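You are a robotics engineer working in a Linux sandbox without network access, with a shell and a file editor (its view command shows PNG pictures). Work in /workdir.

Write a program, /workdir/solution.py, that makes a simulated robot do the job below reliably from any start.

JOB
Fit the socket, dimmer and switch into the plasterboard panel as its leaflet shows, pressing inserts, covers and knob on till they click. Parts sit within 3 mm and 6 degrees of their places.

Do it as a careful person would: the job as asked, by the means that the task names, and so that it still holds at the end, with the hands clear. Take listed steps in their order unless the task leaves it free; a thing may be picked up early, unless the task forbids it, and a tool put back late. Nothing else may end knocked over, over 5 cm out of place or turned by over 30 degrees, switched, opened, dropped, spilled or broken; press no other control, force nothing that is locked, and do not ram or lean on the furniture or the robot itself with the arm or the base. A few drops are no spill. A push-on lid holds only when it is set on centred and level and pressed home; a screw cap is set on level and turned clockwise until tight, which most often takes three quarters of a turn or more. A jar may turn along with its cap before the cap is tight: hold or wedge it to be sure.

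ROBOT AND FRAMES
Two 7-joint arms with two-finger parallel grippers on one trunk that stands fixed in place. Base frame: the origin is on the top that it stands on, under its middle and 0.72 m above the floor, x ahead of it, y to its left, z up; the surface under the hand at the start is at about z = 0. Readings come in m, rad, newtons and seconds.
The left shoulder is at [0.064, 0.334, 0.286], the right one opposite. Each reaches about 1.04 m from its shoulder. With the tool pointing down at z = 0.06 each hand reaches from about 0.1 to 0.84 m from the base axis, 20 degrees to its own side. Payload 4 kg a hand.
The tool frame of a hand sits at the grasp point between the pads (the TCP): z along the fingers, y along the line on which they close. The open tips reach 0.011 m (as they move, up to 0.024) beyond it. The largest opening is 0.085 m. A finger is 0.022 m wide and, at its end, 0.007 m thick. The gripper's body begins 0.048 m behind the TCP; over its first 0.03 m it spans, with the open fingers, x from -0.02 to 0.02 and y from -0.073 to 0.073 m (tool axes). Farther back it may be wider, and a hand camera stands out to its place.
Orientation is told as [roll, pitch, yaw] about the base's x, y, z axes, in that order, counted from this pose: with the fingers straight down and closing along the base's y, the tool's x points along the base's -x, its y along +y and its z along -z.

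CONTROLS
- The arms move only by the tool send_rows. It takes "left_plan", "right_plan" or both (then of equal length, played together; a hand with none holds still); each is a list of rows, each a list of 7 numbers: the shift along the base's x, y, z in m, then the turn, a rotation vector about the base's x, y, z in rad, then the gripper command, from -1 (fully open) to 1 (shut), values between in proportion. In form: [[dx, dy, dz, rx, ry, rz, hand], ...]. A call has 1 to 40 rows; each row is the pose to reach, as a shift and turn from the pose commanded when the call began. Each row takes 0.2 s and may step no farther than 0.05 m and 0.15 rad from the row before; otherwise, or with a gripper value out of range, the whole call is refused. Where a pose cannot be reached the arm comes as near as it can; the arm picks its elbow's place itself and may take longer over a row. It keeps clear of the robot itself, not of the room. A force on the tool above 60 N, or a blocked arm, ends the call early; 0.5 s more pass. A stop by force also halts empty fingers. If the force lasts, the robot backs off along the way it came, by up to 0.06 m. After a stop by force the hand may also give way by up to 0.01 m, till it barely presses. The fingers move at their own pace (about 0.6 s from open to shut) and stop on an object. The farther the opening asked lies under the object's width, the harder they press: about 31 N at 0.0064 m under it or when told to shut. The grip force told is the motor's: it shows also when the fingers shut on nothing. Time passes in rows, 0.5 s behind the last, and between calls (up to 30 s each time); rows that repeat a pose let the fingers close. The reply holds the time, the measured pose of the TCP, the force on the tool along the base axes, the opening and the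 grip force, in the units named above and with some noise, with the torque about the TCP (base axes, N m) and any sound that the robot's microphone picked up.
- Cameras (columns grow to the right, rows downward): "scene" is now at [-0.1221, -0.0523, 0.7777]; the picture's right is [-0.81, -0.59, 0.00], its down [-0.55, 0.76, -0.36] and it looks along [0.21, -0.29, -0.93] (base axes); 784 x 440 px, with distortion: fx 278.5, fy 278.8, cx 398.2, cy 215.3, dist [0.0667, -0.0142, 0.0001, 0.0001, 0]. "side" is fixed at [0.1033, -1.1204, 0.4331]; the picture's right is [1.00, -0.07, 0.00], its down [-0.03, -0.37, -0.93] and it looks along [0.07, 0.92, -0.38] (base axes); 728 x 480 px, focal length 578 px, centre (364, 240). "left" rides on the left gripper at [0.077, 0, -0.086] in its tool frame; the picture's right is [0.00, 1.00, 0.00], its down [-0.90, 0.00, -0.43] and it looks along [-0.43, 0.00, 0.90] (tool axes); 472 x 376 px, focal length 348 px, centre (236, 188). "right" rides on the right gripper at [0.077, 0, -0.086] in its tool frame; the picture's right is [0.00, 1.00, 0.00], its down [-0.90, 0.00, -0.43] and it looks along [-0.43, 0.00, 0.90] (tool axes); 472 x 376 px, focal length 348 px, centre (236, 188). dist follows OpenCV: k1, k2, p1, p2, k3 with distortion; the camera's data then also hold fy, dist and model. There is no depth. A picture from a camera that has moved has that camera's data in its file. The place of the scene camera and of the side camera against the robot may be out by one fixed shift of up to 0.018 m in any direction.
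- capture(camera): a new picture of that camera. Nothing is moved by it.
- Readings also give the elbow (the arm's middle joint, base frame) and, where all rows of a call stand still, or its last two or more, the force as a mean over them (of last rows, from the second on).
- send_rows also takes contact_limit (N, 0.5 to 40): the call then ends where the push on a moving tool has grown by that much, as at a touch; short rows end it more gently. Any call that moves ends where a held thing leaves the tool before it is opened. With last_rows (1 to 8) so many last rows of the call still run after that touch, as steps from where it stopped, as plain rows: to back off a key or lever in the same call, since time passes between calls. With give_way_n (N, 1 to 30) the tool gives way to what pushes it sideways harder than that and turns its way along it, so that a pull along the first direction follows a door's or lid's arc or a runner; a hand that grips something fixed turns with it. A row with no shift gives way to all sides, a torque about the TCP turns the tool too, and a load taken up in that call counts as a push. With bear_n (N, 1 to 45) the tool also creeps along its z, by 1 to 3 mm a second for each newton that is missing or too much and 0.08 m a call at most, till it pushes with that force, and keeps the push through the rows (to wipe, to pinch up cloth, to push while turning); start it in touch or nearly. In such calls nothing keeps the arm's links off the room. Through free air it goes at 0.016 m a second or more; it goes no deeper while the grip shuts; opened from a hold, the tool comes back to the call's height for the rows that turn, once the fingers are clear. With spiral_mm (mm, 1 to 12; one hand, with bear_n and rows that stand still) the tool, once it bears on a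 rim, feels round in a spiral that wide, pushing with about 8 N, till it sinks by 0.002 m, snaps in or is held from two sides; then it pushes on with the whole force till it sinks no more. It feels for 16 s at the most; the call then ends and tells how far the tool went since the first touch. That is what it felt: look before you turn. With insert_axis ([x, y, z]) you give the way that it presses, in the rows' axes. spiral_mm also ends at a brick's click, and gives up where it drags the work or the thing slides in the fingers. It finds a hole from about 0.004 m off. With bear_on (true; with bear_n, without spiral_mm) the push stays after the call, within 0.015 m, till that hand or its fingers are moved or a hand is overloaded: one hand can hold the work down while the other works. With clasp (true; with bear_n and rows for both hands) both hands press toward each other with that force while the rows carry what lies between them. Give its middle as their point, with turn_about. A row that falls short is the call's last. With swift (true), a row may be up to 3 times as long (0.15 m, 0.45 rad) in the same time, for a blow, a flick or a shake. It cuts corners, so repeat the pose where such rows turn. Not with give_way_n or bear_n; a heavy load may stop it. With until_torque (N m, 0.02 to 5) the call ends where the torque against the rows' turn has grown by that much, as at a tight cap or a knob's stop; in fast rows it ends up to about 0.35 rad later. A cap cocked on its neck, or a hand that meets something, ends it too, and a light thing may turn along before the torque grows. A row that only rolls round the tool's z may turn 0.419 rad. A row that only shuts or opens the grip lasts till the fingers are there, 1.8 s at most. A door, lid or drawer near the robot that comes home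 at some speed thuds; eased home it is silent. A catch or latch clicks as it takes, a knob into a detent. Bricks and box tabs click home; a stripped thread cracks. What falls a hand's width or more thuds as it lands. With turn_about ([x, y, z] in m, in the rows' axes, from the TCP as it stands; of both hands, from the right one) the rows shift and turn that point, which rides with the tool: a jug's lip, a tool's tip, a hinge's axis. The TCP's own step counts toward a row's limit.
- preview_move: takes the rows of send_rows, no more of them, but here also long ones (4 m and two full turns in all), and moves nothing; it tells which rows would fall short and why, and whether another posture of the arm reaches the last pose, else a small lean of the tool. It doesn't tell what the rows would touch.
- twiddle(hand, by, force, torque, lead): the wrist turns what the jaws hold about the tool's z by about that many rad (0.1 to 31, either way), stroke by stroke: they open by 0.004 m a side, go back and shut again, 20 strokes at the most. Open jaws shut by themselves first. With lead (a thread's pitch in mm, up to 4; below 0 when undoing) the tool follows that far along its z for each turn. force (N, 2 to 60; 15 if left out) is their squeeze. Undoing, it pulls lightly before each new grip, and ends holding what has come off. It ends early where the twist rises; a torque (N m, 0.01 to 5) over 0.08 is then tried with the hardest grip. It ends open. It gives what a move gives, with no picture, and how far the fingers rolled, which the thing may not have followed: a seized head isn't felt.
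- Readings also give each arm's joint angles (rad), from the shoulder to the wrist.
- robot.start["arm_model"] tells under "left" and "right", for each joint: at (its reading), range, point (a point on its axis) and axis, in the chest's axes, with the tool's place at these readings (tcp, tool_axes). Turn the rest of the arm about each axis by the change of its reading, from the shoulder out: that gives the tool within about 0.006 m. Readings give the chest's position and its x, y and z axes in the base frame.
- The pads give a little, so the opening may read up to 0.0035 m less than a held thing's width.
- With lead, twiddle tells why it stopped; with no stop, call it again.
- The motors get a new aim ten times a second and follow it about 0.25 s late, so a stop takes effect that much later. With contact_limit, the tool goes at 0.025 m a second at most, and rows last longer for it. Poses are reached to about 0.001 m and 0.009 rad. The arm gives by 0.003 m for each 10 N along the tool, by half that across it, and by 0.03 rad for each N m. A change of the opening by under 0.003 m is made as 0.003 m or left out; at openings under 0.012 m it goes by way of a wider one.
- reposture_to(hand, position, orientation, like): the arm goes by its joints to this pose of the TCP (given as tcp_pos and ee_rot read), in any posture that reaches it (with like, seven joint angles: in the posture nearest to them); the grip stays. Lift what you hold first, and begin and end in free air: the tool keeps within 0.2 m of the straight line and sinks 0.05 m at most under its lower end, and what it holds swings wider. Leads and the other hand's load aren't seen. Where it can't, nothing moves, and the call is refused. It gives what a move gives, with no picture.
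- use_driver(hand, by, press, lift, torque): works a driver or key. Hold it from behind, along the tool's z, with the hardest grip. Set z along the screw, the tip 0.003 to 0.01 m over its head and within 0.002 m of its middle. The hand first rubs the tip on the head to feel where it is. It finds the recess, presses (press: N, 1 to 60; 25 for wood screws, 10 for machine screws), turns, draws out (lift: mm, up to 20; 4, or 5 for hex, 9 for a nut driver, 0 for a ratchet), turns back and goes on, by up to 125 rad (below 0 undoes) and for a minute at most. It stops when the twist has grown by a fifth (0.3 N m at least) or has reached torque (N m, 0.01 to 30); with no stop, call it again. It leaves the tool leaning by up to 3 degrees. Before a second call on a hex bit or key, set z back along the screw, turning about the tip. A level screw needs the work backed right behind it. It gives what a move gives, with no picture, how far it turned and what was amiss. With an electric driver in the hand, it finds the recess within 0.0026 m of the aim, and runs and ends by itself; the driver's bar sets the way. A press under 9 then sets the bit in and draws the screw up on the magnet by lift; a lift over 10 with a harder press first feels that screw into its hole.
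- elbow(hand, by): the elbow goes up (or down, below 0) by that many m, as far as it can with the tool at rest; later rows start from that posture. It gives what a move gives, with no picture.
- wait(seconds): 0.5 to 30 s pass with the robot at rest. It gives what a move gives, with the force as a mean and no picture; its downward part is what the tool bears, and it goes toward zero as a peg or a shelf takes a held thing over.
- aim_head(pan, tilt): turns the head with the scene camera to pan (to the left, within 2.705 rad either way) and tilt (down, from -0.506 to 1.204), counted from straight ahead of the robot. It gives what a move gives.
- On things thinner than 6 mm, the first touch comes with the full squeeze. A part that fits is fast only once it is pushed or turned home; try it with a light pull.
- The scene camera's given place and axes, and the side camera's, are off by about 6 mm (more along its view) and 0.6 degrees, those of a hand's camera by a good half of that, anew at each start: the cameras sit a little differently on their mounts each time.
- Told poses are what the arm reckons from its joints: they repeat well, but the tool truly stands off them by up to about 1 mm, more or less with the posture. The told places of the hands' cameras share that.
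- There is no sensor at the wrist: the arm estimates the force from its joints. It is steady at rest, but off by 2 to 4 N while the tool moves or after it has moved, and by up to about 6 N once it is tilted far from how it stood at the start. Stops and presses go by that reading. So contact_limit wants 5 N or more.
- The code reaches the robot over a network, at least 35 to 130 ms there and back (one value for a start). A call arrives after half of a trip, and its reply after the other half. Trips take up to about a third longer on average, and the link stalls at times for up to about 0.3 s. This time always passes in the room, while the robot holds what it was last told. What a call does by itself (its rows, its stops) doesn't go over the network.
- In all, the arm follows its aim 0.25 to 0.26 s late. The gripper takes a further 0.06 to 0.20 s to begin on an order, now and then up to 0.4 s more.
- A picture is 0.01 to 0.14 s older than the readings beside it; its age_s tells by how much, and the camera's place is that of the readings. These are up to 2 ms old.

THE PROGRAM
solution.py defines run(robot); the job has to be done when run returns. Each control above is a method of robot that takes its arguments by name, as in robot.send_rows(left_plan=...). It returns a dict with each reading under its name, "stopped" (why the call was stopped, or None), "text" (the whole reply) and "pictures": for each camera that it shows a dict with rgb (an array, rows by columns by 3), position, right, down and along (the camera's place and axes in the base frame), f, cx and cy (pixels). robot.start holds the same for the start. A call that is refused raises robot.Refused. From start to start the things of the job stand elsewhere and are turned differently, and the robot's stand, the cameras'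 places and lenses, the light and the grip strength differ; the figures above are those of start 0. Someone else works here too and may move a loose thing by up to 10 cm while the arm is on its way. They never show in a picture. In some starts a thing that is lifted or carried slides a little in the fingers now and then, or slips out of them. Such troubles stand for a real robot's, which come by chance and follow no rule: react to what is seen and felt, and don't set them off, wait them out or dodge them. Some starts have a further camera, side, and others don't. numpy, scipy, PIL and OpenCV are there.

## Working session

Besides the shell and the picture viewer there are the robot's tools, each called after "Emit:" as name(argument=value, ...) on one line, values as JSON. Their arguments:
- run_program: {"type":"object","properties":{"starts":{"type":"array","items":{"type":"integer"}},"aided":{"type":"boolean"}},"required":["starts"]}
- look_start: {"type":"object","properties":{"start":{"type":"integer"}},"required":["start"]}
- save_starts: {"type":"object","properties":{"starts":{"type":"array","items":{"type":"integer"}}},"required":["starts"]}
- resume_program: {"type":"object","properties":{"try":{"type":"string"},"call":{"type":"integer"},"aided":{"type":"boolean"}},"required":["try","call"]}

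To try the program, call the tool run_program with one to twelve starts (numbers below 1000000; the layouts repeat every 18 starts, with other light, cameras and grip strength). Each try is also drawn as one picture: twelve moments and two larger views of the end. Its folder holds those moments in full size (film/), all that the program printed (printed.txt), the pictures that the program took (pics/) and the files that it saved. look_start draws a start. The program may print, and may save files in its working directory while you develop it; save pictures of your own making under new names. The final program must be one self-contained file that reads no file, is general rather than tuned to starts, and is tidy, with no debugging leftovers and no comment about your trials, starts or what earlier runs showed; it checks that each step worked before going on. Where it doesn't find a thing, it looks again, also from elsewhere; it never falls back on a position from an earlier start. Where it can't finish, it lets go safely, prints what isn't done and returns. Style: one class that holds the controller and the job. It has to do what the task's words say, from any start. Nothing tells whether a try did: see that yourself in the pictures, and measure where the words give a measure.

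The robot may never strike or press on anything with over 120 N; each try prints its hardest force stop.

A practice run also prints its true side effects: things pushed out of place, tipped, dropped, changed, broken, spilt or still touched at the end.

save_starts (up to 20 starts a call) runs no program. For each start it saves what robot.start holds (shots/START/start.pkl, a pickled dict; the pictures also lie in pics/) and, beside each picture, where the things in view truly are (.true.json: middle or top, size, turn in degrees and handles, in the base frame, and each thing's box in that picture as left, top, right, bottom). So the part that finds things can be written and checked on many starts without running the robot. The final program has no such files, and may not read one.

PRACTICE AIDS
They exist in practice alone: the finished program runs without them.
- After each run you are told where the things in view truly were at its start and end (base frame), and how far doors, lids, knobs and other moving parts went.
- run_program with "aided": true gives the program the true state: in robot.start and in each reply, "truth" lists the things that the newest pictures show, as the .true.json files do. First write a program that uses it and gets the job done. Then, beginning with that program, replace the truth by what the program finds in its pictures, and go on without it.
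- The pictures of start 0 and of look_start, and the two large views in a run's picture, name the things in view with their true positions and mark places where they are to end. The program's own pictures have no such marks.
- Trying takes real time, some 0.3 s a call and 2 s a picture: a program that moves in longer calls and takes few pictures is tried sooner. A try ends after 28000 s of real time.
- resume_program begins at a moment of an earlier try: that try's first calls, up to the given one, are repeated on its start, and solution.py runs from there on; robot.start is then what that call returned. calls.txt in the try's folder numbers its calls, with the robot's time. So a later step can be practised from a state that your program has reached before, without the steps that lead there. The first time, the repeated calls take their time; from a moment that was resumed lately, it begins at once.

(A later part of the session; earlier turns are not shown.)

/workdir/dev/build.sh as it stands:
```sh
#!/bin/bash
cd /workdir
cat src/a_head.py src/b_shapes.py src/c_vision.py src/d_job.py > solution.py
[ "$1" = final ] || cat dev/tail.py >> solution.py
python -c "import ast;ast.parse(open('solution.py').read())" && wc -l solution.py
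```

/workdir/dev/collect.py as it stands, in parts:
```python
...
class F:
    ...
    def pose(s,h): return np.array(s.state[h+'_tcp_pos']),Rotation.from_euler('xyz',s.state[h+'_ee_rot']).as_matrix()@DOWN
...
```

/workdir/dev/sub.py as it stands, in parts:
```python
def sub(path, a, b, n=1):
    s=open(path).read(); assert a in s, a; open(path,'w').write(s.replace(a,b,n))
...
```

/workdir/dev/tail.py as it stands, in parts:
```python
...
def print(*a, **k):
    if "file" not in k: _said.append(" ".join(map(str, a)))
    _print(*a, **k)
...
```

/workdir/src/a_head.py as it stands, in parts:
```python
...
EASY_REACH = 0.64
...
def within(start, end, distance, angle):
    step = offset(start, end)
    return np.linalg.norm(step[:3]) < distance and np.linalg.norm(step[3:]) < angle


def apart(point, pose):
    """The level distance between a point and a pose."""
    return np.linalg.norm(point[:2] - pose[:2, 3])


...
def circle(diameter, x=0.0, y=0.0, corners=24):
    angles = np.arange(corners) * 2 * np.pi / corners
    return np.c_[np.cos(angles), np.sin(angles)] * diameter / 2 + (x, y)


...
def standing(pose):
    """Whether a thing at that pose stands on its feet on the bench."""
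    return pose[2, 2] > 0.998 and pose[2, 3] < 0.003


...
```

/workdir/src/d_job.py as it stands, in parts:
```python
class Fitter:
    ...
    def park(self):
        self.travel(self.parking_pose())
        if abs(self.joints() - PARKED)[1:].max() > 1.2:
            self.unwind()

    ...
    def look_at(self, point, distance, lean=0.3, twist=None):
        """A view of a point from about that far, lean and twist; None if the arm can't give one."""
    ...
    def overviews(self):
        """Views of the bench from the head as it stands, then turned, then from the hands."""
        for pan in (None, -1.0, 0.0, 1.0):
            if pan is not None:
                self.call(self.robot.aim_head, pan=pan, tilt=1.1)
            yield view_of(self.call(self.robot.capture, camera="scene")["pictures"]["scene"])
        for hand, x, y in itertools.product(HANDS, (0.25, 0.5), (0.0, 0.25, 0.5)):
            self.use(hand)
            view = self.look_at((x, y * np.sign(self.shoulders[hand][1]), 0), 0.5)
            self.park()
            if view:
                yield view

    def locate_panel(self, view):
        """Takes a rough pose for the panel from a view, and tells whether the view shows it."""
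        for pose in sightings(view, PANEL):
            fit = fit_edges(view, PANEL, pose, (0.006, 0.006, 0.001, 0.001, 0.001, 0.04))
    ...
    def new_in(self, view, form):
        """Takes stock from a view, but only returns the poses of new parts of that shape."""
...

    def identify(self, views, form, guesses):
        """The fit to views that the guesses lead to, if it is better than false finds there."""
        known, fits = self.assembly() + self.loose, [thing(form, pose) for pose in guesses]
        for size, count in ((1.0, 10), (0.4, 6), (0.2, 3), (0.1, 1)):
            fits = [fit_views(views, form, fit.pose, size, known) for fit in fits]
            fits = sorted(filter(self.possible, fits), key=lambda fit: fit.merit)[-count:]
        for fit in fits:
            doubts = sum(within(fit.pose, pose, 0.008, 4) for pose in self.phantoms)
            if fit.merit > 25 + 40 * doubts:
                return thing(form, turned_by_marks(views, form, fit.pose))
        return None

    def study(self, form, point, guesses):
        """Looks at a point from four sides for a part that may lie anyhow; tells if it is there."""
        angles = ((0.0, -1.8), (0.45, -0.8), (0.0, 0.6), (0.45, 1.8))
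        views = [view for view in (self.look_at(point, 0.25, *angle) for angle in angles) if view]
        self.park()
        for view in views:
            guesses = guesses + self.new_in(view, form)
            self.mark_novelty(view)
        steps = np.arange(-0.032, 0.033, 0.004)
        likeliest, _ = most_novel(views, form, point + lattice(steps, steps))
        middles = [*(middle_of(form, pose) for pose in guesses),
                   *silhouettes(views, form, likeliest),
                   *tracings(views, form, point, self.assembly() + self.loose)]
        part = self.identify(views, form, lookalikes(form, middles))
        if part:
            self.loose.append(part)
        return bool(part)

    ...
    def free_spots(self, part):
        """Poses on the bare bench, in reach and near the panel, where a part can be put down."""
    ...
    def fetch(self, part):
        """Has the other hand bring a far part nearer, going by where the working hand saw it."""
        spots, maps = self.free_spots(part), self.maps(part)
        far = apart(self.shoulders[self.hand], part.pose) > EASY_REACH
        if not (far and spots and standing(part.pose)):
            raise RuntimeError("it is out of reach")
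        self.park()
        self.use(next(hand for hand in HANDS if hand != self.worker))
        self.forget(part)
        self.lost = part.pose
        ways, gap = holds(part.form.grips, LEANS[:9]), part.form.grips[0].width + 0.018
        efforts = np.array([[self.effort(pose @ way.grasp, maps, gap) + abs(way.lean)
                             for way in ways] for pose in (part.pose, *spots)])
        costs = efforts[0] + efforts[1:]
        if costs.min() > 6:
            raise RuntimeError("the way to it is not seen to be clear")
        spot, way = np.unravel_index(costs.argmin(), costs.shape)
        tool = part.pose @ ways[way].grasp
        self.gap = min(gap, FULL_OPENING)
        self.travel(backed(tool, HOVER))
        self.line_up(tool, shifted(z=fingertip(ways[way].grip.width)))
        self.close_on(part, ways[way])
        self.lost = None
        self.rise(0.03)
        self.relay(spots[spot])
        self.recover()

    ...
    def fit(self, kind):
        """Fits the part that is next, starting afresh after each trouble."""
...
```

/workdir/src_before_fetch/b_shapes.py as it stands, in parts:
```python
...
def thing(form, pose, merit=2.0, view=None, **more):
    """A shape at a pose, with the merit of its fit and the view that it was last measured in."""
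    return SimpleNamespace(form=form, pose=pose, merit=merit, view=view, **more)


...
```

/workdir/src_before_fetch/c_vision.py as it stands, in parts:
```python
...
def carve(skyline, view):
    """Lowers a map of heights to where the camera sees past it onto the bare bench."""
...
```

```bash
cd /workdir && cat dev/tail.py | head -150; cat dev/blind.py; cat dev/sub.py
```

```text
# ---- dev logging
import functools, time as _time, traceback, pickle
np.set_printoptions(precision=1, suppress=True, linewidth=220)
_log = open("log.txt", "w", buffering=1)
def L(*a): print(*a, file=_log)
def _mm(p): return f"{p[:3, 3] * 1000} {np.degrees(heading(p)):.1f}"
def _d(a, b):
    o = offset(a, b); return f"{o[:3]*1000} {np.round(o[3:]*1000)}"
def _name(form): return next((k for k, v in SHAPES.items() if v is form), "panel")
def _wrap(name, after=None, before=None):
    orig = getattr(Fitter, name)
    @functools.wraps(orig)
    def f(s, *a, **k):
        pre = before(s, *a, **k) if before else None
        r = orig(s, *a, **k)
        if after: after(s, r, pre, *a, **k)
        return r
    setattr(Fitter, name, f)
_n = [0, 0]
def _call(s, r, pre, control, **k):
    _n[0] += 1
    if "camera" in k: _n[1] += 1
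    opts = {x: y for x, y in k.items() if not x.endswith("_plan")}
    if r.get("stopped") or r.get("heard"):
        L(f"   #{_n[0]} t={r['time']:.0f}", opts, "z=%.1f tip=%.1f" % (s.tool()[2, 3] * 1000, 1000 * carried(s.tool(), np.array([[x, 0, fingertip(s.opening())] for x in (-0.011, 0.011)]))[:, 2].min()), "F", r.get(s.hand + "_ft_force"), "w", s.opening(), str(r.get("stopped")).split("): ")[-1][:40], r.get("heard") or "")
_wrap("call", _call)
def _follow(s, r, pre, poses, **k):
    if not r and not s.readings["stopped"]: L("   SHORT", _d(s.tool(), poses[-1]), np.round(s.polar(poses[-1]), 2).tolist(), s.readings[s.hand + "_joint angles"], "F", s.readings[s.hand + "_ft_force"], s.readings["text"][-200:].replace("\n", " | "))
_wrap("follow", _follow)
_wrap("travel", lambda s, r, pre, g: L(f"  travel #{_n[0]}", _mm(g), np.round(s.polar(g), 2).tolist(), "j", np.round(s.readings[s.hand + "_joint angles"], 1)))
_wrap("route", lambda s, r, pre, a, b: setattr(s, "_top", max(p[2, 3] for p in r)))
_wrap("feasible", lambda s, r, pre, p: r or L("  infeasible", [np.round(s.polar(q), 2).tolist() for q in p], s.readings["text"].split("(", 1)[-1][:120].replace("\n", " ")))
_wrap("calibrate", lambda s, r, pre, v: L("calibrated", s.hand, len(v), _mm(s.panel), _d(np.eye(4), s.mount)))
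def _survey(s, r, pre):
    L("loose", [(_name(p.form), *np.round(p.pose[:2, 3] * 1000).tolist()) for p in s.loose])
    pickle.dump(dict(hand=s.hand, shoulders=s.shoulders, panel=s.panel, mount=s.mount, skyline=s.skyline.astype(np.float16), aim=s.aim, loose=[(_name(p.form), p.pose) for p in s.loose]), open("state.pkl", "wb"))
    cv2.imwrite(f"map_{s.hand}.png", np.uint8(np.clip(s.obstacles(0.0) / 0.28, 0, 1) ** 0.6 * 255)[::-1, ::-1])
_wrap("survey", _survey)
_wrap("shove", lambda s, r, pre, p: L("  SHOVE", _mm(p.part.pose), "to", _mm(p.goal)))
_wrap("visit_box", lambda s, r, pre, p: L("  VISIT", _mm(p)))
_wrap("choose", lambda s, r, pre, *a: r and L("  plan", _name(r.part.form), _mm(r.part.pose), "cost %.2f" % r.cost, "turn %.0f lean %.2f" % (np.degrees(heading(r.hold.grasp)), r.hold.lean), "final" if r.final else ("RELAY", _mm(r.goal))))
_wrap("fit", lambda s, r, pre, *a: L("==", a, r, "t=%.0f" % s.readings["time"], f"#{_n[0]}"), lambda s, *a: L("== start", (*a, len(s.fitted))))
_wrap("measure", lambda s, r, pre, v, p: L("  measure", r, _d(pre, p.pose), "sup %.2f" % _last[0]), lambda s, v, p: p.pose)
_wrap("fit_held", lambda s, r, pre, v, sp: L("  held", "SLID" if sp is SLID else "", _d(s.tool() @ s.held.pose, s.tool() @ r.pose), "sup %.2f" % r.support, "top %.2f" % s._top))
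_wrap("wiggle", lambda s, r, pre: L("  WIGGLE sank %.1f" % ((pre - s.tool()[2, 3]) * 1000), s.readings[s.hand + "_ft_force"]), lambda s: s.tool()[2, 3])
_wrap("drift", lambda s, r, pre, v, g, seat, o: L("  drift", len(g), _d(seat, r @ seat), "sup %.2f n %d" % tuple(_last[:2])))
_wrap("lower_in", lambda s, r, pre, seat: L("  lower_in", r, _d(seat, s.tool() @ s.held.pose)))
_wrap("examine", lambda s, r, pre, p: L("  inspect", r[1][:3] * 1000, np.round(r[1][3:] * 1000), "sup %.2f n %d" % tuple(_last[:2])))
_wrap("recover", None, lambda s: L("  RECOVER", f"#{_n[0]} pic {_n[1]}", "held" if s.held else "", "w", s.opening(), _mm(s.tool()), "sup %.2f" % _last[0], _said[-1:]))
_wrap("turn_round", lambda s, r, pre, a, t: L("  TURN %.1f" % np.degrees(t), "w", s.opening(), s.readings[s.hand + "_ft_force"], s.readings[s.hand + "_finger_force"]))
_said = []
_print = print
def print(*a, **k):
    if "file" not in k: _said.append(" ".join(map(str, a)))
    _print(*a, **k)
_wrap("unwind", lambda s, r, pre: L("  UNWIND" if abs(s.joints() - PARKED)[1:].max() > 0.5 or pre[5] < 0 else "  unwind", pre, np.round(s.joints(), 1)), lambda s: np.round(s.joints(), 1))
def _study(s, r, pre, form, point, guesses):
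    L("  SEARCH", _name(form), point * 1000, f"#{pre[0]}-{_n[0]}", [(_mm(p.pose), "tilt %.2f" % np.arccos(min(p.pose[2, 2], 1))) for p in s.loose if p.form is form and not any(p is q for q in pre[1])], "merits", sorted(_merits)[::-1][:4]); _merits.clear()
_wrap("study", _study, lambda s, *a: (_n[0], list(s.loose)))
_merits = []
_fit_views = fit_views
def fit_views(*a):
    r = _fit_views(*a); a[3] > 0.15 or _merits.append((round(r.merit), round(float(np.arccos(np.clip(r.pose[2, 2], -1, 1))), 1))); return r
_last = [0, 0, None]
_fit_edges = fit_edges
def fit_edges(*a, **k):
    r = _fit_edges(*a, **k)
    _last[:] = (r.support, len(r.points), r.pose) if r else (-1, 0, None)
    return r
_wrap("fetch", None, lambda s, p: L("  FETCH", _name(p.form), _mm(p.pose)))

_calibrate = Fitter.calibrate
Fitter.calibrate = lambda s, views: s.hand == "left" and _calibrate(s, views)
def sub(path, a, b, n=1):
    s=open(path).read(); assert a in s, a; open(path,'w').write(s.replace(a,b,n))
def between(path, a, b, new):
    s=open(path).read(); i=s.index(a); j=s.index(b,i); open(path,'w').write(s[:i]+new+s[j:])
A,B,C,D,T='src/a_head.py','src/b_shapes.py','src/c_vision.py','src/d_job.py','dev/tail.py'
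```

```bash
cd /workdir && sed -n 345,392p runs/070_start48/log.txt | cut -c1-210; grep -n "^def thing" -A8 src/*.py; python - <<'E'
import cv2,numpy as np
m=cv2.imread('runs/070_start48/map_left.png')
f=cv2.imread('runs/070_start48/film/'+sorted(__import__('os').listdir('runs/070_start48/film'))[0])
print(m.shape,f.shape)
m=cv2.resize(m,None,fx=2,fy=2,interpolation=cv2.INTER_NEAREST)
def px(x,y): return (int((549-(y+1.1)/0.004)*2), int((349-(x+0.4)/0.004)*2))
cv2.circle(m,px(0.134,-0.617),20,(0,0,255),1); cv2.circle(m,px(0.142,-0.495),20,(0,255,0),1)
cv2.imwrite('/tmp/m.png',m[150:650,400:1100])
E
```

```text
   #625 t=1313 {'contact_limit': 30} z=88.7 tip=68.7 F [0.3, -0.4, -0.2] w 0.0552 the force on the tool changed by as much snap
  drift 8 [ 0.3 -0.5 -0. ] [ 0.  0. -0.] sup 0.86 n 284
  inspect [-0.1  0.5 -0.6] [5. 2. 4.] sup 0.94 n 98
== ('socket cover',) None t=1318 #629
== start ('dimmer cover', 8)
  FETCH dimmer cover [ 133.9 -617.     0. ] 82.5
  travel #630 [340.6 522.  326.3] -145.6 [0.34, 0.6, 0.35, 0.0, 0.0, 0.0] j [-0.1  0.1  0.5  1.7 -0.   1.4  0.1]
  RECOVER #630 pic 120  w 0.0592 [  84.  -669.7  326.3] 94.1 sup 0.94 ['dimmer cover: the way to it is not seen to be clear']
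  travel #633 [  84.1 -669.1  326.3] 94.1 [0.34, -1.5, 0.35, 0.0, 0.0, 0.0] j [-1.   0.1  0.6  1.7 -0.   1.4  0.1]
  travel #634 [340.6 522.  326.3] -145.6 [0.34, 0.6, 0.35, 0.0, 0.0, 0.0] j [-0.1  0.1  0.5  1.7 -0.   1.4  0.1]
  infeasible [[0.66, -1.46, 0.22, -0.11, 0.6, 0.0]] row 27: the arm would meet the other arm; short by 0.04 m and 0.017 rad; no clear posture reaches the last pose from her
  infeasible [[0.67, -1.57, 0.22, 0.26, 0.6, 0.0]] row 17: the arm would meet the other arm; short by 0.009 m and 0.0 rad; no clear posture reaches the last pose from here
  travel #638 [ 450.1 -262.8  274.8] 150.0 [0.63, -1.05, 0.28, 0.53, 0.3, 0.0] j [ 1.   0.8 -0.   0.7  0.2  1.3 -0.6]
  travel #641 [372.8 -83.7 274.8] 135.0 [0.43, -0.95, 0.28, 0.17, 0.3, 0.0] j [ 0.8  0.3 -0.2  1.6  0.1  0.9 -0.3]
  travel #644 [186.6 -41.2 274.8] 135.0 [0.31, -1.37, 0.28, 0.59, 0.3, 0.0] j [ 1.1  0.1 -0.3  1.9  0.2  0.9 -0.7]
  travel #647 [  52.8 -151.4  274.8] 105.0 [0.39, -1.65, 0.28, 0.34, 0.3, 0.0] j [ 1.3  0.3 -0.5  1.7  0.3  0.9 -0.6]
  travel #650 [ 99.4  73.6 151.9] 15.0 [0.27, -1.07, 0.16, -1.81, 0.3, 0.0] j [ 0.6  0.2 -0.5  2.3 -0.3  0.7  2. ]
  travel #653 [ 95.5  83.  151.9] 30.0 [0.23, -1.05, 0.16, -1.57, 0.3, 0.0] j [ 0.6  0.1 -0.5  2.4 -0.4  0.6  1.9]
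  travel #656 [ 89.5  63.5 154.5] 180.0 [0.28, -1.29, 0.17, 1.29, -0.15, 0.0] j [ 1.4  0.2  0.2  2.3 -0.2  0.8 -1.1]
  travel #659 [ 66.4  66.2 157. ] -150.0 [0.26, -1.55, 0.18, 2.07, 0.0, 0.0] j [ 1.7  0.1  0.2  2.3 -0.   0.7 -2. ]
  travel #661 [340.6 522.  326.3] -145.6 [0.34, 0.6, 0.35, 0.0, 0.0, 0.0] j [ 0.5  0.1  1.2  1.7 -0.1  1.4  0.2]
  SEARCH dimmer cover [61.7 63.5  7. ] #648-661 [] merits [(-379, 0.2), (-389, 0.8), (-401, 0.9)]
  travel #664 [ 142.3 -294.8  252.4] 45.0 [0.54, -1.18, 0.22, -1.18, 0.6, 0.0] j [ 1.3  0.6  0.2  1.3 -0.8  1.1  1.6]
  infeasible [[0.7, -1.46, 0.1, -0.11, 0.6, 0.0]] row 22: the arm would meet the other arm; short by 0.007 m and 0.0 rad; no clear posture reaches the last pose from here
  infeasible [[0.7, -1.56, 0.1, 0.25, 0.6, 0.0]] row 22: the arm would meet the other arm; short by 0.01 m and 0.017 rad; no clear posture reaches the last pose from her
  infeasible [[0.7, -1.46, 0.1, -0.11, 0.6, 0.0]] row 22: the arm would meet the other arm; short by 0.007 m and 0.0 rad; no clear posture reaches the last pose from here
  infeasible [[0.7, -1.56, 0.1, 0.25, 0.6, 0.0]] row 22: the arm would meet the other arm; short by 0.01 m and 0.017 rad; no clear posture reaches the last pose from her
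  infeasible [[0.7, -1.56, 0.1, 0.25, 0.6, 0.0]] row 22: the arm would meet the other arm; short by 0.01 m and 0.017 rad; no clear posture reaches the last pose from her
  infeasible [[0.7, -1.46, 0.1, -0.11, 0.6, 0.0]] row 22: the arm would meet the other arm; short by 0.007 m and 0.0 rad; no clear posture reaches the last pose from here
  infeasible [[0.7, -1.56, 0.1, 0.25, 0.6, 0.0]] row 22: the arm would meet the other arm; short by 0.01 m and 0.017 rad; no clear posture reaches the last pose from her
  infeasible [[0.7, -1.46, 0.1, -0.11, 0.6, 0.0]] row 22: the arm would meet the other arm; short by 0.007 m and 0.0 rad; no clear posture reaches the last pose from here
  travel #675 [340.6 522.  326.3] -145.6 [0.34, 0.6, 0.35, 0.0, 0.0, 0.0] j [ 0.5  0.1  1.2  1.7 -0.1  1.4  0.2]
  unwind [ 0.5  0.1  1.2  1.7 -0.1  1.4  0.2] [-0.6  0.1  0.   1.7 -0.   1.3  0. ]
  SEARCH dimmer cover [ 133.7 -616.9    7. ] #665-676 [] merits [(0, 2.8), (0, 2.8), (0, 0.4)]
  travel #679 [ 191.5 -422.   266.6] 105.0 [0.63, -1.42, 0.26, 0.11, 0.45, 0.0] j [ 1.2  0.9 -0.5  0.8  0.5  1.1 -0.3]
  infeasible [[0.7, -1.46, 0.1, -0.11, 0.6, 0.0]] row 3: the arm would meet the other arm; short by 0.021 m and 0.035 rad; no clear posture reaches the last pose from her
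  infeasible [[0.7, -1.56, 0.1, 0.25, 0.6, 0.0]] row 3: the arm would meet the other arm; short by 0.029 m and 0.017 rad; no clear posture reaches the last pose from her
  infeasible [[0.7, -1.46, 0.1, -0.11, 0.6, 0.0]] row 3: the arm would meet the other arm; short by 0.021 m and 0.035 rad; no clear posture reaches the last pose from her
  infeasible [[0.7, -1.56, 0.1, 0.25, 0.6, 0.0]] row 3: the arm would meet the other arm; short by 0.029 m and 0.017 rad; no clear posture reaches the last pose from her
  infeasible [[0.7, -1.56, 0.1, 0.25, 0.6, 0.0]] row 3: the arm would meet the other arm; short by 0.029 m and 0.017 rad; no clear posture reaches the last pose from her
  infeasible [[0.7, -1.46, 0.1, -0.11, 0.6, 0.0]] row 3: the arm would meet the other arm; short by 0.021 m and 0.035 rad; no clear posture reaches the last pose from her
  infeasible [[0.7, -1.56, 0.1, 0.25, 0.6, 0.0]] row 3: the arm would meet the other arm; short by 0.029 m and 0.017 rad; no clear posture reaches the last pose from her
  infeasible [[0.7, -1.46, 0.1, -0.11, 0.6, 0.0]] row 3: the arm would meet the other arm; short by 0.021 m and 0.035 rad; no clear posture reaches the last pose from her
  travel #690 [340.6 522.  326.3] -145.6 [0.34, 0.6, 0.35, 0.0, 0.0, 0.0] j [-0.6  0.1  0.   1.7  0.   1.3  0. ]
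  SEARCH dimmer cover [ 133.9 -616.7    7. ] #680-690 [] merits [(0, 2.8), (0, 2.8), (0, 0.4)]
  travel #692 [ 359.5 -387.   266.6] 120.0 [0.64, -1.2, 0.26, 0.15, 0.45, 0.0] j [ 1.   1.  -0.6  0.7  0.6  1.2 -0.4]
  travel #695 [ 254.4 -209.   223. ] -0.0 [0.57, -1.22, 0.25, -1.92, 0.0, 0.0] j [ 0.8  0.9 -1.1  1.1  0.8  1.5  1.4]
  travel #698 [ 275.5 -150.8  210.5] 75.0 [0.43, -0.95, 0.2, -0.88, 0.45, 0.0] j [ 0.3  0.6 -1.   1.7  0.4  0.7  0.5]
src/b_shapes.py:49:def thing(form, pose, merit=2.0, view=None, **more):
src/b_shapes.py-50-    """A shape at a pose, with the merit of its fit and the view that it was last measured in."""
src/b_shapes.py-51-    return SimpleNamespace(form=form, pose=pose, merit=merit, view=view, **more)
src/b_shapes.py-52-
src/b_shapes.py-53-
src/b_shapes.py-54-def insert(boss, top, details, spots, period, turns, extra=(), **handling):
src/b_shapes.py-55-    body, plate = rectangle(0.04), rectangle(0.070)
src/b_shapes.py-56-    return shape(
src/b_shapes.py-57-        [(rectangle(0.036), 0, 0.002), (body, 0.002, 0.02), (circle(0.054), 0.02, 0.028),
(350, 550, 3) (400, 640, 3)
```

View /tmp/m.png

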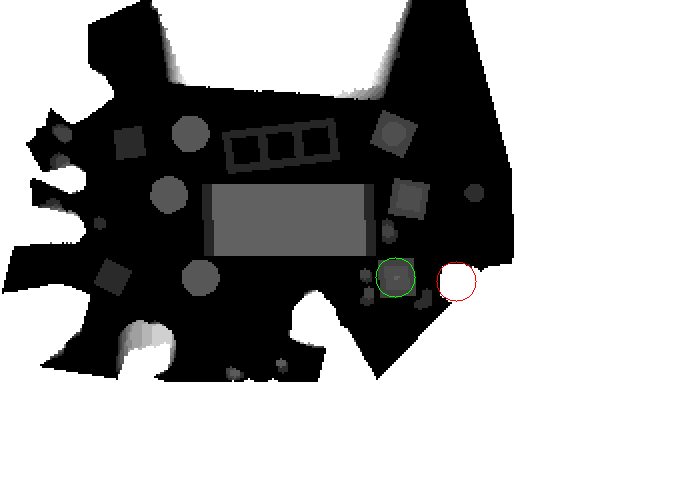

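```bash
cd /workdir && cp -r src src_before_far && python - <<'E'
exec(open('dev/sub.py').read())
sub(D,'''    def identify(self, views, form, guesses):
''','''    def doubts(self, pose):
        """How often a part was not there when it seemed to be at that pose."""
        return sum(within(pose, phantom, 0.008, 4) for phantom in self.phantoms)

    def identify(self, views, form, guesses):
''')
sub(D,'''            doubts = sum(within(fit.pose, pose, 0.008, 4) for pose in self.phantoms)
            if fit.merit > 25 + 40 * doubts:
''','''            if fit.merit > 25 + 40 * self.doubts(fit.pose):
''')
sub(D,'''        """Looks at a point from four sides for a part that may lie anyhow; tells if it is there."""
''','''        """Looks at a point from four sides for a part that may lie anyhow; tells if it is there.

        If the point is too far off for that, the first guess stands.
        """
''')
sub(D,'''        self.park()
        for view in views:
            guesses = guesses + self.new_in(view, form)
''','''        self.park()
        if not views and guesses and not self.doubts(guesses[0]):
            self.loose.append(thing(form, guesses[0]))
            return True
        for view in views:
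            guesses = guesses + self.new_in(view, form)
''')
sub(D,'''        spots, maps = self.free_spots(part), self.maps(part)
        far = apart(self.shoulders[self.hand], part.pose) > EASY_REACH
        if not (far and spots and standing(part.pose)):
            raise RuntimeError("it is out of reach")
        self.park()
''','''        spots, far = self.free_spots(part), apart(self.shoulders[self.hand], part.pose) > EASY_REACH
        if not (far and spots and standing(part.pose)):
            raise RuntimeError("it is out of reach")
        for view in filter(None, (self.look_at(part.pose[:3, 3], away) for away in (0.52, 0.44))):
            carve(self.skyline, view)
        maps = self.maps(part)
        self.park()
''')
E
dev/build.sh; awk 'length>100' src/*.py
```

```text
1863 solution.py
```

Emit:
run_program(starts=[48])

```text
start 48: the program ran to its end; ended at 623 s after 340 calls; force stops 0; side effects: none; picture: runs/071_start48/film.png
truly, at the start (base frame, m): wall box middle [0.143, -0.103, 0.024], turned -122.0 degrees; wall box middle [0.308, -0.041, 0.024], turned -112.0 degrees; wall box middle [0.431, -0.083, 0.024], turned -92.0 degrees; triple frame middle [0.406, -0.264, 0.006], turned -82.0 degrees; socket insert middle [0.43, -0.489, 0.02], turned -112.0 degrees; dimmer insert middle [0.143, -0.494, 0.028], turned -87.0 degrees; switch insert middle [0.301, -0.52, 0.02], turned -99.0 degrees; socket cover middle [0.144, 0.073, 0.007], turned -118.0 degrees; dimmer cover middle [0.134, -0.617, 0.007], turned -97.0 degrees; switch rocker middle [0.413, 0.039, 0.007], turned -83.0 degrees; dimmer knob middle [0.311, -0.652, 0.008], turned -84.0 degrees; panel leaflet middle [0.613, -0.261, 0.133], turned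 -95.0 degrees; worn stator middle [0.34, 0.155, 0.05], turned -90.0 degrees; wing nut middle [0.43, 0.17, 0.012], turned -120.0 degrees; new stator middle [0.24, 0.16, 0.05], turned -90.0 degrees
truly, at the end (base frame, m): wall box middle [0.26, -0.28, 0.034], turned -91.0 degrees; wall box middle [0.26, -0.351, 0.034], turned -89.0 degrees; wall box middle [0.26, -0.209, 0.034], turned -90.0 degrees; triple frame middle [0.406, -0.264, 0.006], turned -82.0 degrees; socket insert middle [0.26, -0.209, 0.05], turned -90.0 degrees; dimmer insert middle [0.26, -0.28, 0.057], turned -89.0 degrees; switch insert middle [0.236, -0.536, 0.026], turned -165.0 degrees; socket cover middle [0.144, 0.073, 0.007], turned -118.0 degrees; dimmer cover middle [0.134, -0.617, 0.007], turned -97.0 degrees; switch rocker middle [0.413, 0.039, 0.007], turned -83.0 degrees; dimmer knob middle [0.311, -0.652, 0.008], turned -84.0 degrees; scrap tray middle [0.275, 0.545, 0.018], turned -90.0 degrees; outlet flange middle [0.405, 0.375, 0.027], turned -87.0 degrees; pump leaflet middle [0.649, 0.335, 0.133], turned -90.0 degrees; wing nut middle [0.43, 0.245, 0.012], turned -70.0 degrees
switch insert: it slipped out of the fingers
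switch insert: it is out of reach
switch insert: it is out of reach
switch insert: it is out of reach
switch insert: it is out of reach
switch insert: it is out of reach
switch insert: it is out of reach
switch insert: it is out of reach
switch insert: it is out of reach
switch insert: it is out of reach
switch insert: it is out of reach
switch insert: it is out of reach
switch insert: it is out of reach
switch insert: it is out of reach
switch insert: it is out of reach
switch insert: it is out of reach
switch insert: it is out of reach
switch insert: it is out of reach
switch insert: it is out of reach
switch insert: it is out of reach
switch insert: given up
Not fitted: switch insert, frame, socket cover, dimmer cover, switch rocker, knob
```

View /workdir/runs/071_start48/film.png

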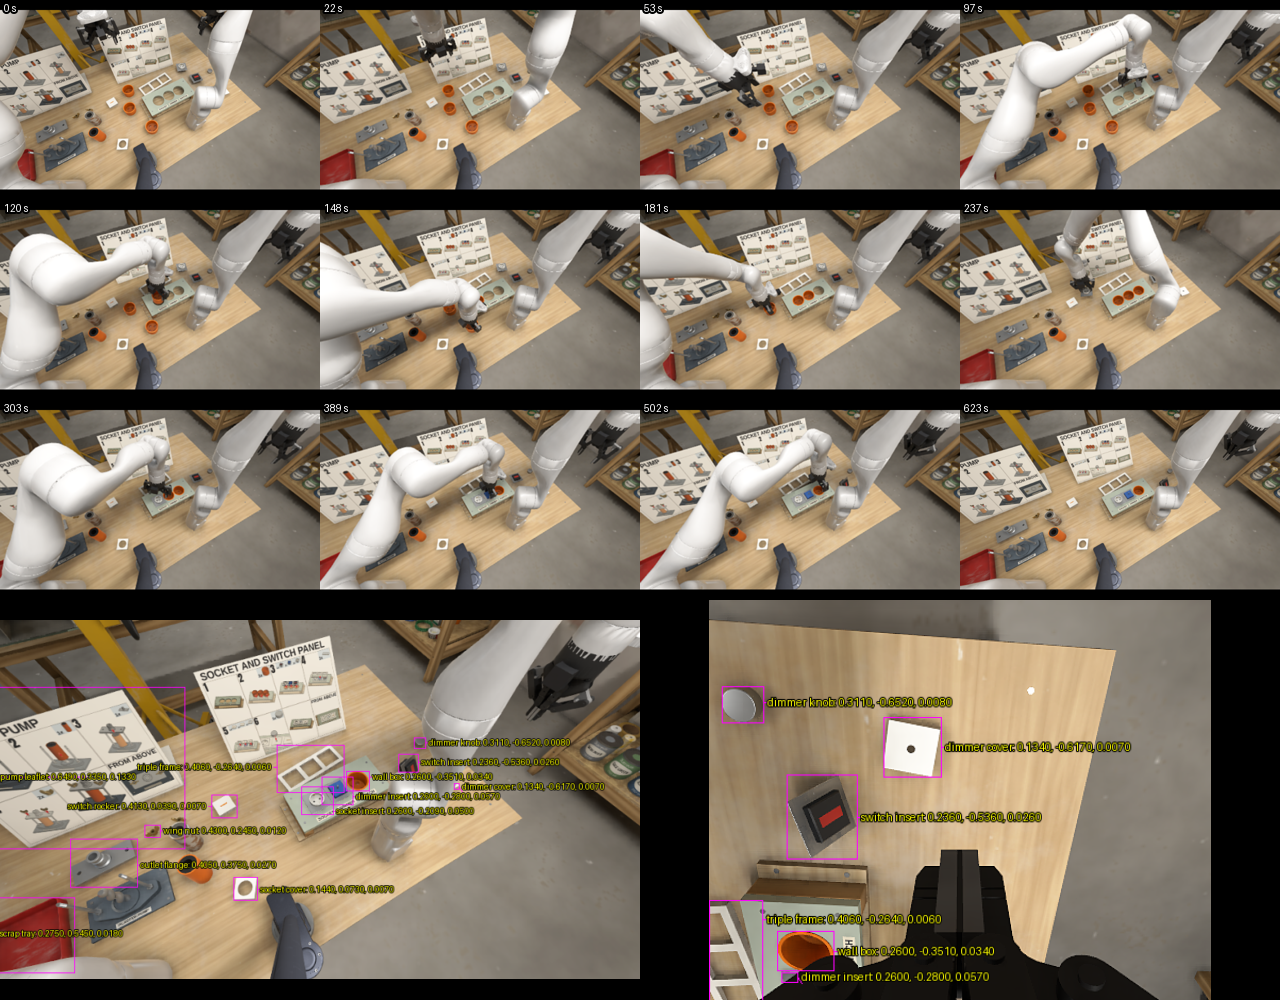

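```bash
cd /workdir && grep -n "FETCH" runs/071_start48/log.txt | head -5; awk '/start \(.switch insert/{f=1} f' runs/071_start48/log.txt | head -40 | cut -c1-220
```

```text
74:  FETCH socket insert [ 430.5 -488.6   -0. ] 68.0
117:  FETCH dimmer insert [ 141.9 -495.5   -0.1] 93.2
147:  FETCH switch insert [ 301.1 -520.5   -0.1] 80.9
167:  FETCH switch insert [ 252.1 -531.    16.8] 14.5
170:  FETCH switch insert [ 252.1 -531.    16.8] 14.5
== start ('switch insert', 5)
  FETCH switch insert [ 301.1 -520.5   -0.1] 80.9
  travel #247 [ 262.2 -375.   387.5] 105.0 [0.56, -1.29, 0.36, -0.02, 0.6, 0.0] j [ 1.3  0.6  0.1  0.9 -0.1  1.   0. ]
  travel #250 [ 267.6 -395.2  310.3] 105.0 [0.58, -1.29, 0.28, -0.02, 0.6, 0.0] j [ 1.3  0.7  0.1  1.  -0.1  0.8  0.1]
  travel #252 [340.6 522.  326.3] -145.6 [0.34, 0.6, 0.35, 0.0, 0.0, 0.0] j [ 0.2  0.1  0.9  1.7 -0.1  1.4  0.1]
  travel #253 [ 301.1 -520.5  117.4] 170.9 [0.31, -0.67, 0.14, 0.51, -0.0, -0.0] j [-0.3  0.3  0.5  2.2 -0.3  0.6  0.8]
   #260 t=430 {} z=130.8 tip=106.4 F [0.1, -0.8, -0.9] w 0.0 the held thing left the tool; the comman 
  RECOVER #260 pic 49  w 0.0 [ 319.  -495.6  130.8] 176.7 sup 1.00 ['switch insert: it slipped out of the fingers']
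  travel #263 [  84.1 -669.1  326.3] 94.1 [0.34, -1.5, 0.35, 0.0, 0.0, 0.0] j [-0.6  0.1  1.   1.7 -0.1  1.4  0.1]
  travel #264 [340.6 522.  326.3] -145.6 [0.34, 0.6, 0.35, 0.0, 0.0, 0.0] j [ 0.2  0.1  0.9  1.7 -0.1  1.4  0.1]
  travel #266 [ 299.6 -423.1  266.6] 105.0 [0.66, -1.25, 0.26, -0.06, 0.45, 0.0] j [ 1.3  0.9  0.   0.6 -0.   1.2  0.1]
  travel #269 [ 259.7 -466.2  146.1] 75.0 [0.67, -1.2, 0.12, -0.63, 0.6, 0.0] j [ 1.1  1.1 -0.3  0.8 -0.1  0.8  0.7]
  travel #272 [ 259.7 -466.2  146.1] 75.0 [0.67, -1.2, 0.12, -0.63, 0.6, 0.0] j [ 1.1  1.1 -0.3  0.8 -0.1  0.8  0.7]
  travel #275 [ 218.3 -466.2  146.1] 105.0 [0.64, -1.39, 0.12, 0.08, 0.6, 0.0] j [ 1.4  1.   0.1  1.  -0.1  0.6 -0. ]
  travel #278 [ 218.3 -466.2  146.1] 105.0 [0.64, -1.39, 0.12, 0.08, 0.6, 0.0] j [ 1.4  1.   0.1  1.  -0.1  0.6 -0. ]
  travel #281 [340.6 522.  326.3] -145.6 [0.34, 0.6, 0.35, 0.0, 0.0, 0.0] j [ 0.4  0.1  1.1  1.7 -0.1  1.4  0.1]
  SEARCH switch insert [ 239.  -543.6   19.2] #267-281 [('[ 252.1 -531.    16.8] 14.5', 'tilt 1.01')] merits [(584, 1.0), (580, 1.0), (-41, 1.0)]
  travel #282 [ 260.  -348.6  120.6] 90.0 [0.67, -1.27, 0.14, -0.3, 0.14, 0.0] j [ 1.3  1.   0.1  0.8 -0.2  1.2  0.4]
  VISIT [ 260.  -351.    10.3] 0.0
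  drift 6 [-0.1 -0.2  0.1] [ 1.  0. -1.] sup 0.90 n 377
  inspect [-0.   0.1  0.1] [ 5.  0. -0.] sup 0.99 n 143
  FETCH switch insert [ 252.1 -531.    16.8] 14.5
  RECOVER #283 pic 55  w 0.0851 [ 259.6 -348.7  121.3] 90.4 sup 0.99 ['switch insert: it is out of reach']
  travel #286 [340.6 522.  326.3] -145.6 [0.34, 0.6, 0.35, 0.0, 0.0, 0.0] j [ 0.3  0.1  1.   1.7 -0.1  1.4  0.1]
  FETCH switch insert [ 252.1 -531.    16.8] 14.5
  RECOVER #286 pic 55  w 0.0851 [340.4 522.  326.5] -145.7 sup 0.99 ['switch insert: it is out of reach']
  travel #289 [340.6 522.  326.3] -145.6 [0.34, 0.6, 0.35, 0.0, 0.0, 0.0] j [ 0.3  0.1  1.   1.7 -0.1  1.4  0.1]
  FETCH switch insert [ 252.1 -531.    16.8] 14.5
  RECOVER #289 pic 55  w 0.0851 [340.5 521.9 326.5] -145.8 sup 0.99 ['switch insert: it is out of reach']
  travel #292 [340.6 522.  326.3] -145.6 [0.34, 0.6, 0.35, 0.0, 0.0, 0.0] j [ 0.3  0.1  1.   1.7 -0.1  1.4  0.1]
  FETCH switch insert [ 252.1 -531.    16.8] 14.5
  RECOVER #292 pic 55  w 0.0851 [340.5 521.9 326.5] -145.3 sup 0.99 ['switch insert: it is out of reach']
  travel #295 [340.6 522.  326.3] -145.6 [0.34, 0.6, 0.35, 0.0, 0.0, 0.0] j [ 0.3  0.1  1.   1.7 -0.1  1.4  0.1]
  FETCH switch insert [ 252.1 -531.    16.8] 14.5
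  RECOVER #295 pic 55  w 0.0851 [340.5 522.  326.5] -145.8 sup 0.99 ['switch insert: it is out of reach']
  travel #298 [340.6 522.  326.3] -145.6 [0.34, 0.6, 0.35, 0.0, 0.0, 0.0] j [ 0.3  0.1  1.   1.7 -0.1  1.3  0.1]
  FETCH switch insert [ 252.1 -531.    16.8] 14.5
  RECOVER #298 pic 55  w 0.0851 [341.  522.2 325.6] -145.8 sup 0.99 ['switch insert: it is out of reach']
  travel #301 [340.6 522.  326.3] -145.6 [0.34, 0.6, 0.35, 0.0, 0.0, 0.0] j [ 0.3  0.1  1.   1.7 -0.1  1.4  0.1]
  FETCH switch insert [ 252.1 -531.    16.8] 14.5
```

```bash
cd /workdir && ls runs/071_start48/pics | grep png | head -30; python - <<'E'
import cv2,glob,numpy as np
fs=sorted(glob.glob('runs/071_start48/pics/*right.png'))
print(len(fs))
ims=[cv2.imread(f) for f in fs[:12]]
ls=sorted(glob.glob('runs/071_start48/pics/*left.png'))
sel=[ims[i] for i in (1,3,5,7,9)]+[cv2.imread(ls[8])]
cv2.imwrite('/tmp/m.png',np.vstack([np.hstack(sel[:3]),np.hstack(sel[3:])]))
for im in ims: print(np.median(im.reshape(-1,3),axis=0), (im.min(axis=2)>250).mean().round(2))
E
sed -n 1,120p src/c_vision.py
```

```text
000_left.png
000_right.png
000_scene.png
000_side.png
005_scene.png
008_right.png
012_right.png
015_right.png
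019_right.png
022_right.png
028_left.png
031_left.png
035_left.png
038_left.png
051_left.png
055_left.png
058_left.png
062_left.png
065_left.png
070_left.png
077_left.png
082_left.png
088_left.png
095_left.png
099_left.png
106_left.png
111_left.png
116_left.png
126_left.png
129_left.png
6
# Pictures

def project(view, points, pose=None):
    pose = view.pose if pose is None else pose
    local = (points - pose[:3, 3]) @ pose[:3, :3]
    return local[..., :2] / np.maximum(local[..., 2:], 1e-3) * view.focal + view.centre


def colours_at(view, points):
    """The colour class of each point's pixel: 0 outside the picture or behind the fingers."""
    pixels = np.rint(project(view, points)).astype(int)
    rows, columns = view.colours.shape
    return view.colours[pixels[..., 1].clip(0, rows - 1), pixels[..., 0].clip(0, columns - 1)]


def in_sight(view, points, screens):
    """Which of the points are in the picture and not hidden by these things."""
    shown = colours_at(view, points) > 0
    for screen in screens:
        for solid in screen.form.solids:
            shown &= ~hidden(points, view.pose[:3, 3], screen.pose, solid)
    return shown


def chroma(rgb):
    """Log ratios red to green and green to blue, and the log of the brightness."""
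    logs = np.log(cv2.GaussianBlur(rgb.astype(np.float32), (0, 0), 0.7) + 4)
    return np.dstack([logs[..., 0] - logs[..., 1], logs[..., 1] - logs[..., 2], logs.mean(axis=2)])


def bench_tint(tints, earlier):
    """The bench's chroma in a picture, sought near what the camera showed earlier, if known."""
    samples = tints.reshape(-1, 3)[::7]

    def like(tint):
        return samples[np.linalg.norm((samples - tint) / (0.05, 0.05, 1.2), axis=1) < 1]

    starts = [np.median(earlier, axis=0)] if len(earlier) > 2 else BENCH_TINTS
    tint = max(starts, key=lambda start: len(like(start)))
    for _ in range(3):
        if len(like(tint)) > 0.03 * len(samples):
            tint = np.median(like(tint), axis=0)
    return tint


def classify(tints, full):
    """Colour classes from chroma that is counted from the bench's.

    Where the red channel is full, its true value is guessed from the other two.
    Wood is also BARE where it is surely the bench: well lit, smooth and part of a wide patch.
    """
    red, yellow, light = np.moveaxis(tints, 2, 0)
    red = np.where(full, np.maximum(red, 0.6 * yellow), red)
    pallor = -(0.15 * red + 0.25 * yellow) / 0.085
    green = 0.6 * yellow - red
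    classes = np.select(
        [(red > 0.2) & (light > -2.3), pallor > 1.6, (pallor > 0.5) & (green > 0.042),
         (pallor > 0.52) & (light > -0.55), pallor > 0.52, (pallor > -0.9) & (abs(green) < 0.08)],
        [ORANGE, BLUE, GREEN, PALE, DARK, WOOD], OTHER)
    smoothed = cv2.GaussianBlur(light, (0, 0), 1)
    smooth = cv2.morphologyEx(smoothed, cv2.MORPH_GRADIENT, np.ones((5, 5))) < 0.16
    plain = (-0.6 < pallor) & (pallor < 0.25) & (abs(green) < 0.05) & (light > -0.55) & smooth
    plain = cv2.erode(cv2.medianBlur(plain.astype(np.uint8), 5), np.ones((3, 3)))
    _, patches, stats, _ = cv2.connectedComponentsWithStats(plain)
    return (classes + BARE * (plain & (stats[patches, cv2.CC_STAT_AREA] > 1500))).astype(np.uint8)


def view_of(picture, earlier_tints=()):
    """A picture without distortion, with its colour classes and its camera's told pose."""
    focal = np.array([picture["f"], picture.get("fy", picture["f"])])
    centre = np.array([picture["cx"], picture["cy"]]) - 0.5
    rgb = picture["rgb"]
    if "dist" in picture:
        lens = np.array([[focal[0], 0, centre[0]], [0, focal[1], centre[1]], [0, 0, 1]])
        rgb = cv2.undistort(rgb, lens, np.array(picture["dist"], float))
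    told = np.eye(4)
    told[:3] = np.array([picture[key] for key in ("right", "down", "along", "position")]).T
    tints = chroma(rgb)
    tint = bench_tint(tints, earlier_tints)
    colours = np.pad(classify(tints - tint, cv2.blur(rgb[..., 0], (3, 3)) > 243)[2:-2, 2:-2], 2)
    opponents = np.float32([[1 / 3, 0.8, -0.6], [1 / 3, 0, 1.2], [1 / 3, -0.8, -0.6]])
    image = cv2.GaussianBlur(rgb.astype(np.float32), (0, 0), 0.6) @ opponents
    return SimpleNamespace(told=told, pose=told, focal=focal, centre=centre, colours=colours,
                           image=image, tint=tint)


def carve(skyline, view):
    """Lowers a map of heights to where the camera sees past it onto the bare bench."""
    for height in MAP_LEVELS:
        rows, columns = np.nonzero(skyline > height)
        points = np.c_[np.c_[rows, columns] * CELL + MAP_CORNER, np.full(len(rows), height)]
        free = colours_at(view, points) & BARE > 0
        skyline[rows[free], columns[free]] = height


def spot_shares(view, spots, places, yaws):
    """For each place and yaw, the share of the spots in sight that has the right colour."""
    points, wanted, _ = spots
    turned = (points[:, 0] + 1j * points[:, 1]) * np.exp(1j * yaws)[:, None]
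    heights = np.broadcast_to(points[:, 2], turned.shape)
    found = colours_at(view, places[:, None] + np.stack([turned.real, turned.imag, heights], -1))
    shown = np.maximum((found > 0).sum(axis=1), 0.7 * len(points))
    return (found & wanted > 0).sum(axis=1) / shown


def sightings(view, form, level=0.0, most=5):
    """Rough poses, the best first, at which a thing standing at that level shows its colours."""
    eye = view.pose[:3, 3]
    size = np.ptp(form.edges[:, 1])
    stride = max(2, round(size / 30 * view.focal[0] / eye[2]))
    rows, columns = np.nonzero(view.colours[::stride, ::stride])
    rays = np.c_[(np.c_[columns, rows] * stride - view.centre) / view.focal, np.ones(len(rows))]
    rays = rays @ view.pose[:3, :3].T
    rays = rays[rays[:, 2] < -0.6 * np.linalg.norm(rays, axis=1)]
    places = eye + rays * ((level + form.height - eye[2]) / rays[:, 2:])
    places[:, 2] = level
    yaws, scores = np.zeros(len(places)), np.zeros(len(places))
    for number, spots in enumerate(form.spots):
        if number == 1 and form.period:
            turns = np.arange(0, form.period - 0.01, np.pi / 30)Traceback (most recent call last):
  File "<stdin>", line 6, in <module>
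IndexError: list index out of range
```

View /tmp/m.png

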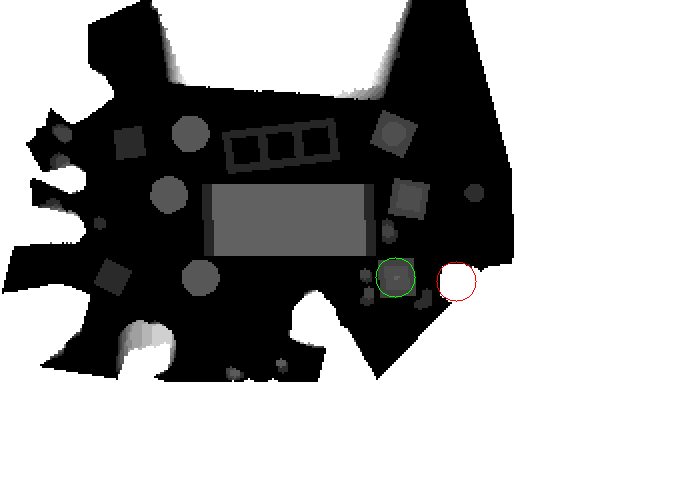

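```bash
cd /workdir && python - <<'E'
import cv2,glob,numpy as np
fs=sorted(glob.glob('runs/071_start48/pics/*right.png'))
ims=[cv2.imread(f) for f in fs]
ls=sorted(glob.glob('runs/071_start48/pics/*left.png'))
sel=ims[1:6]+[cv2.imread(ls[6])]
cv2.imwrite('/tmp/m.png',np.vstack([np.hstack(sel[:3]),np.hstack(sel[3:])]))
for im in ims: print(np.median(im.reshape(-1,3),axis=0), (im.min(axis=2)>250).mean().round(2))
E
```

```text
[225. 254. 254.] 0.24
[253. 255. 255.] 0.57
[231. 254. 255.] 0.31
[213. 254. 254.] 0.32
[252. 255. 255.] 0.51
[253. 255. 255.] 0.58
```

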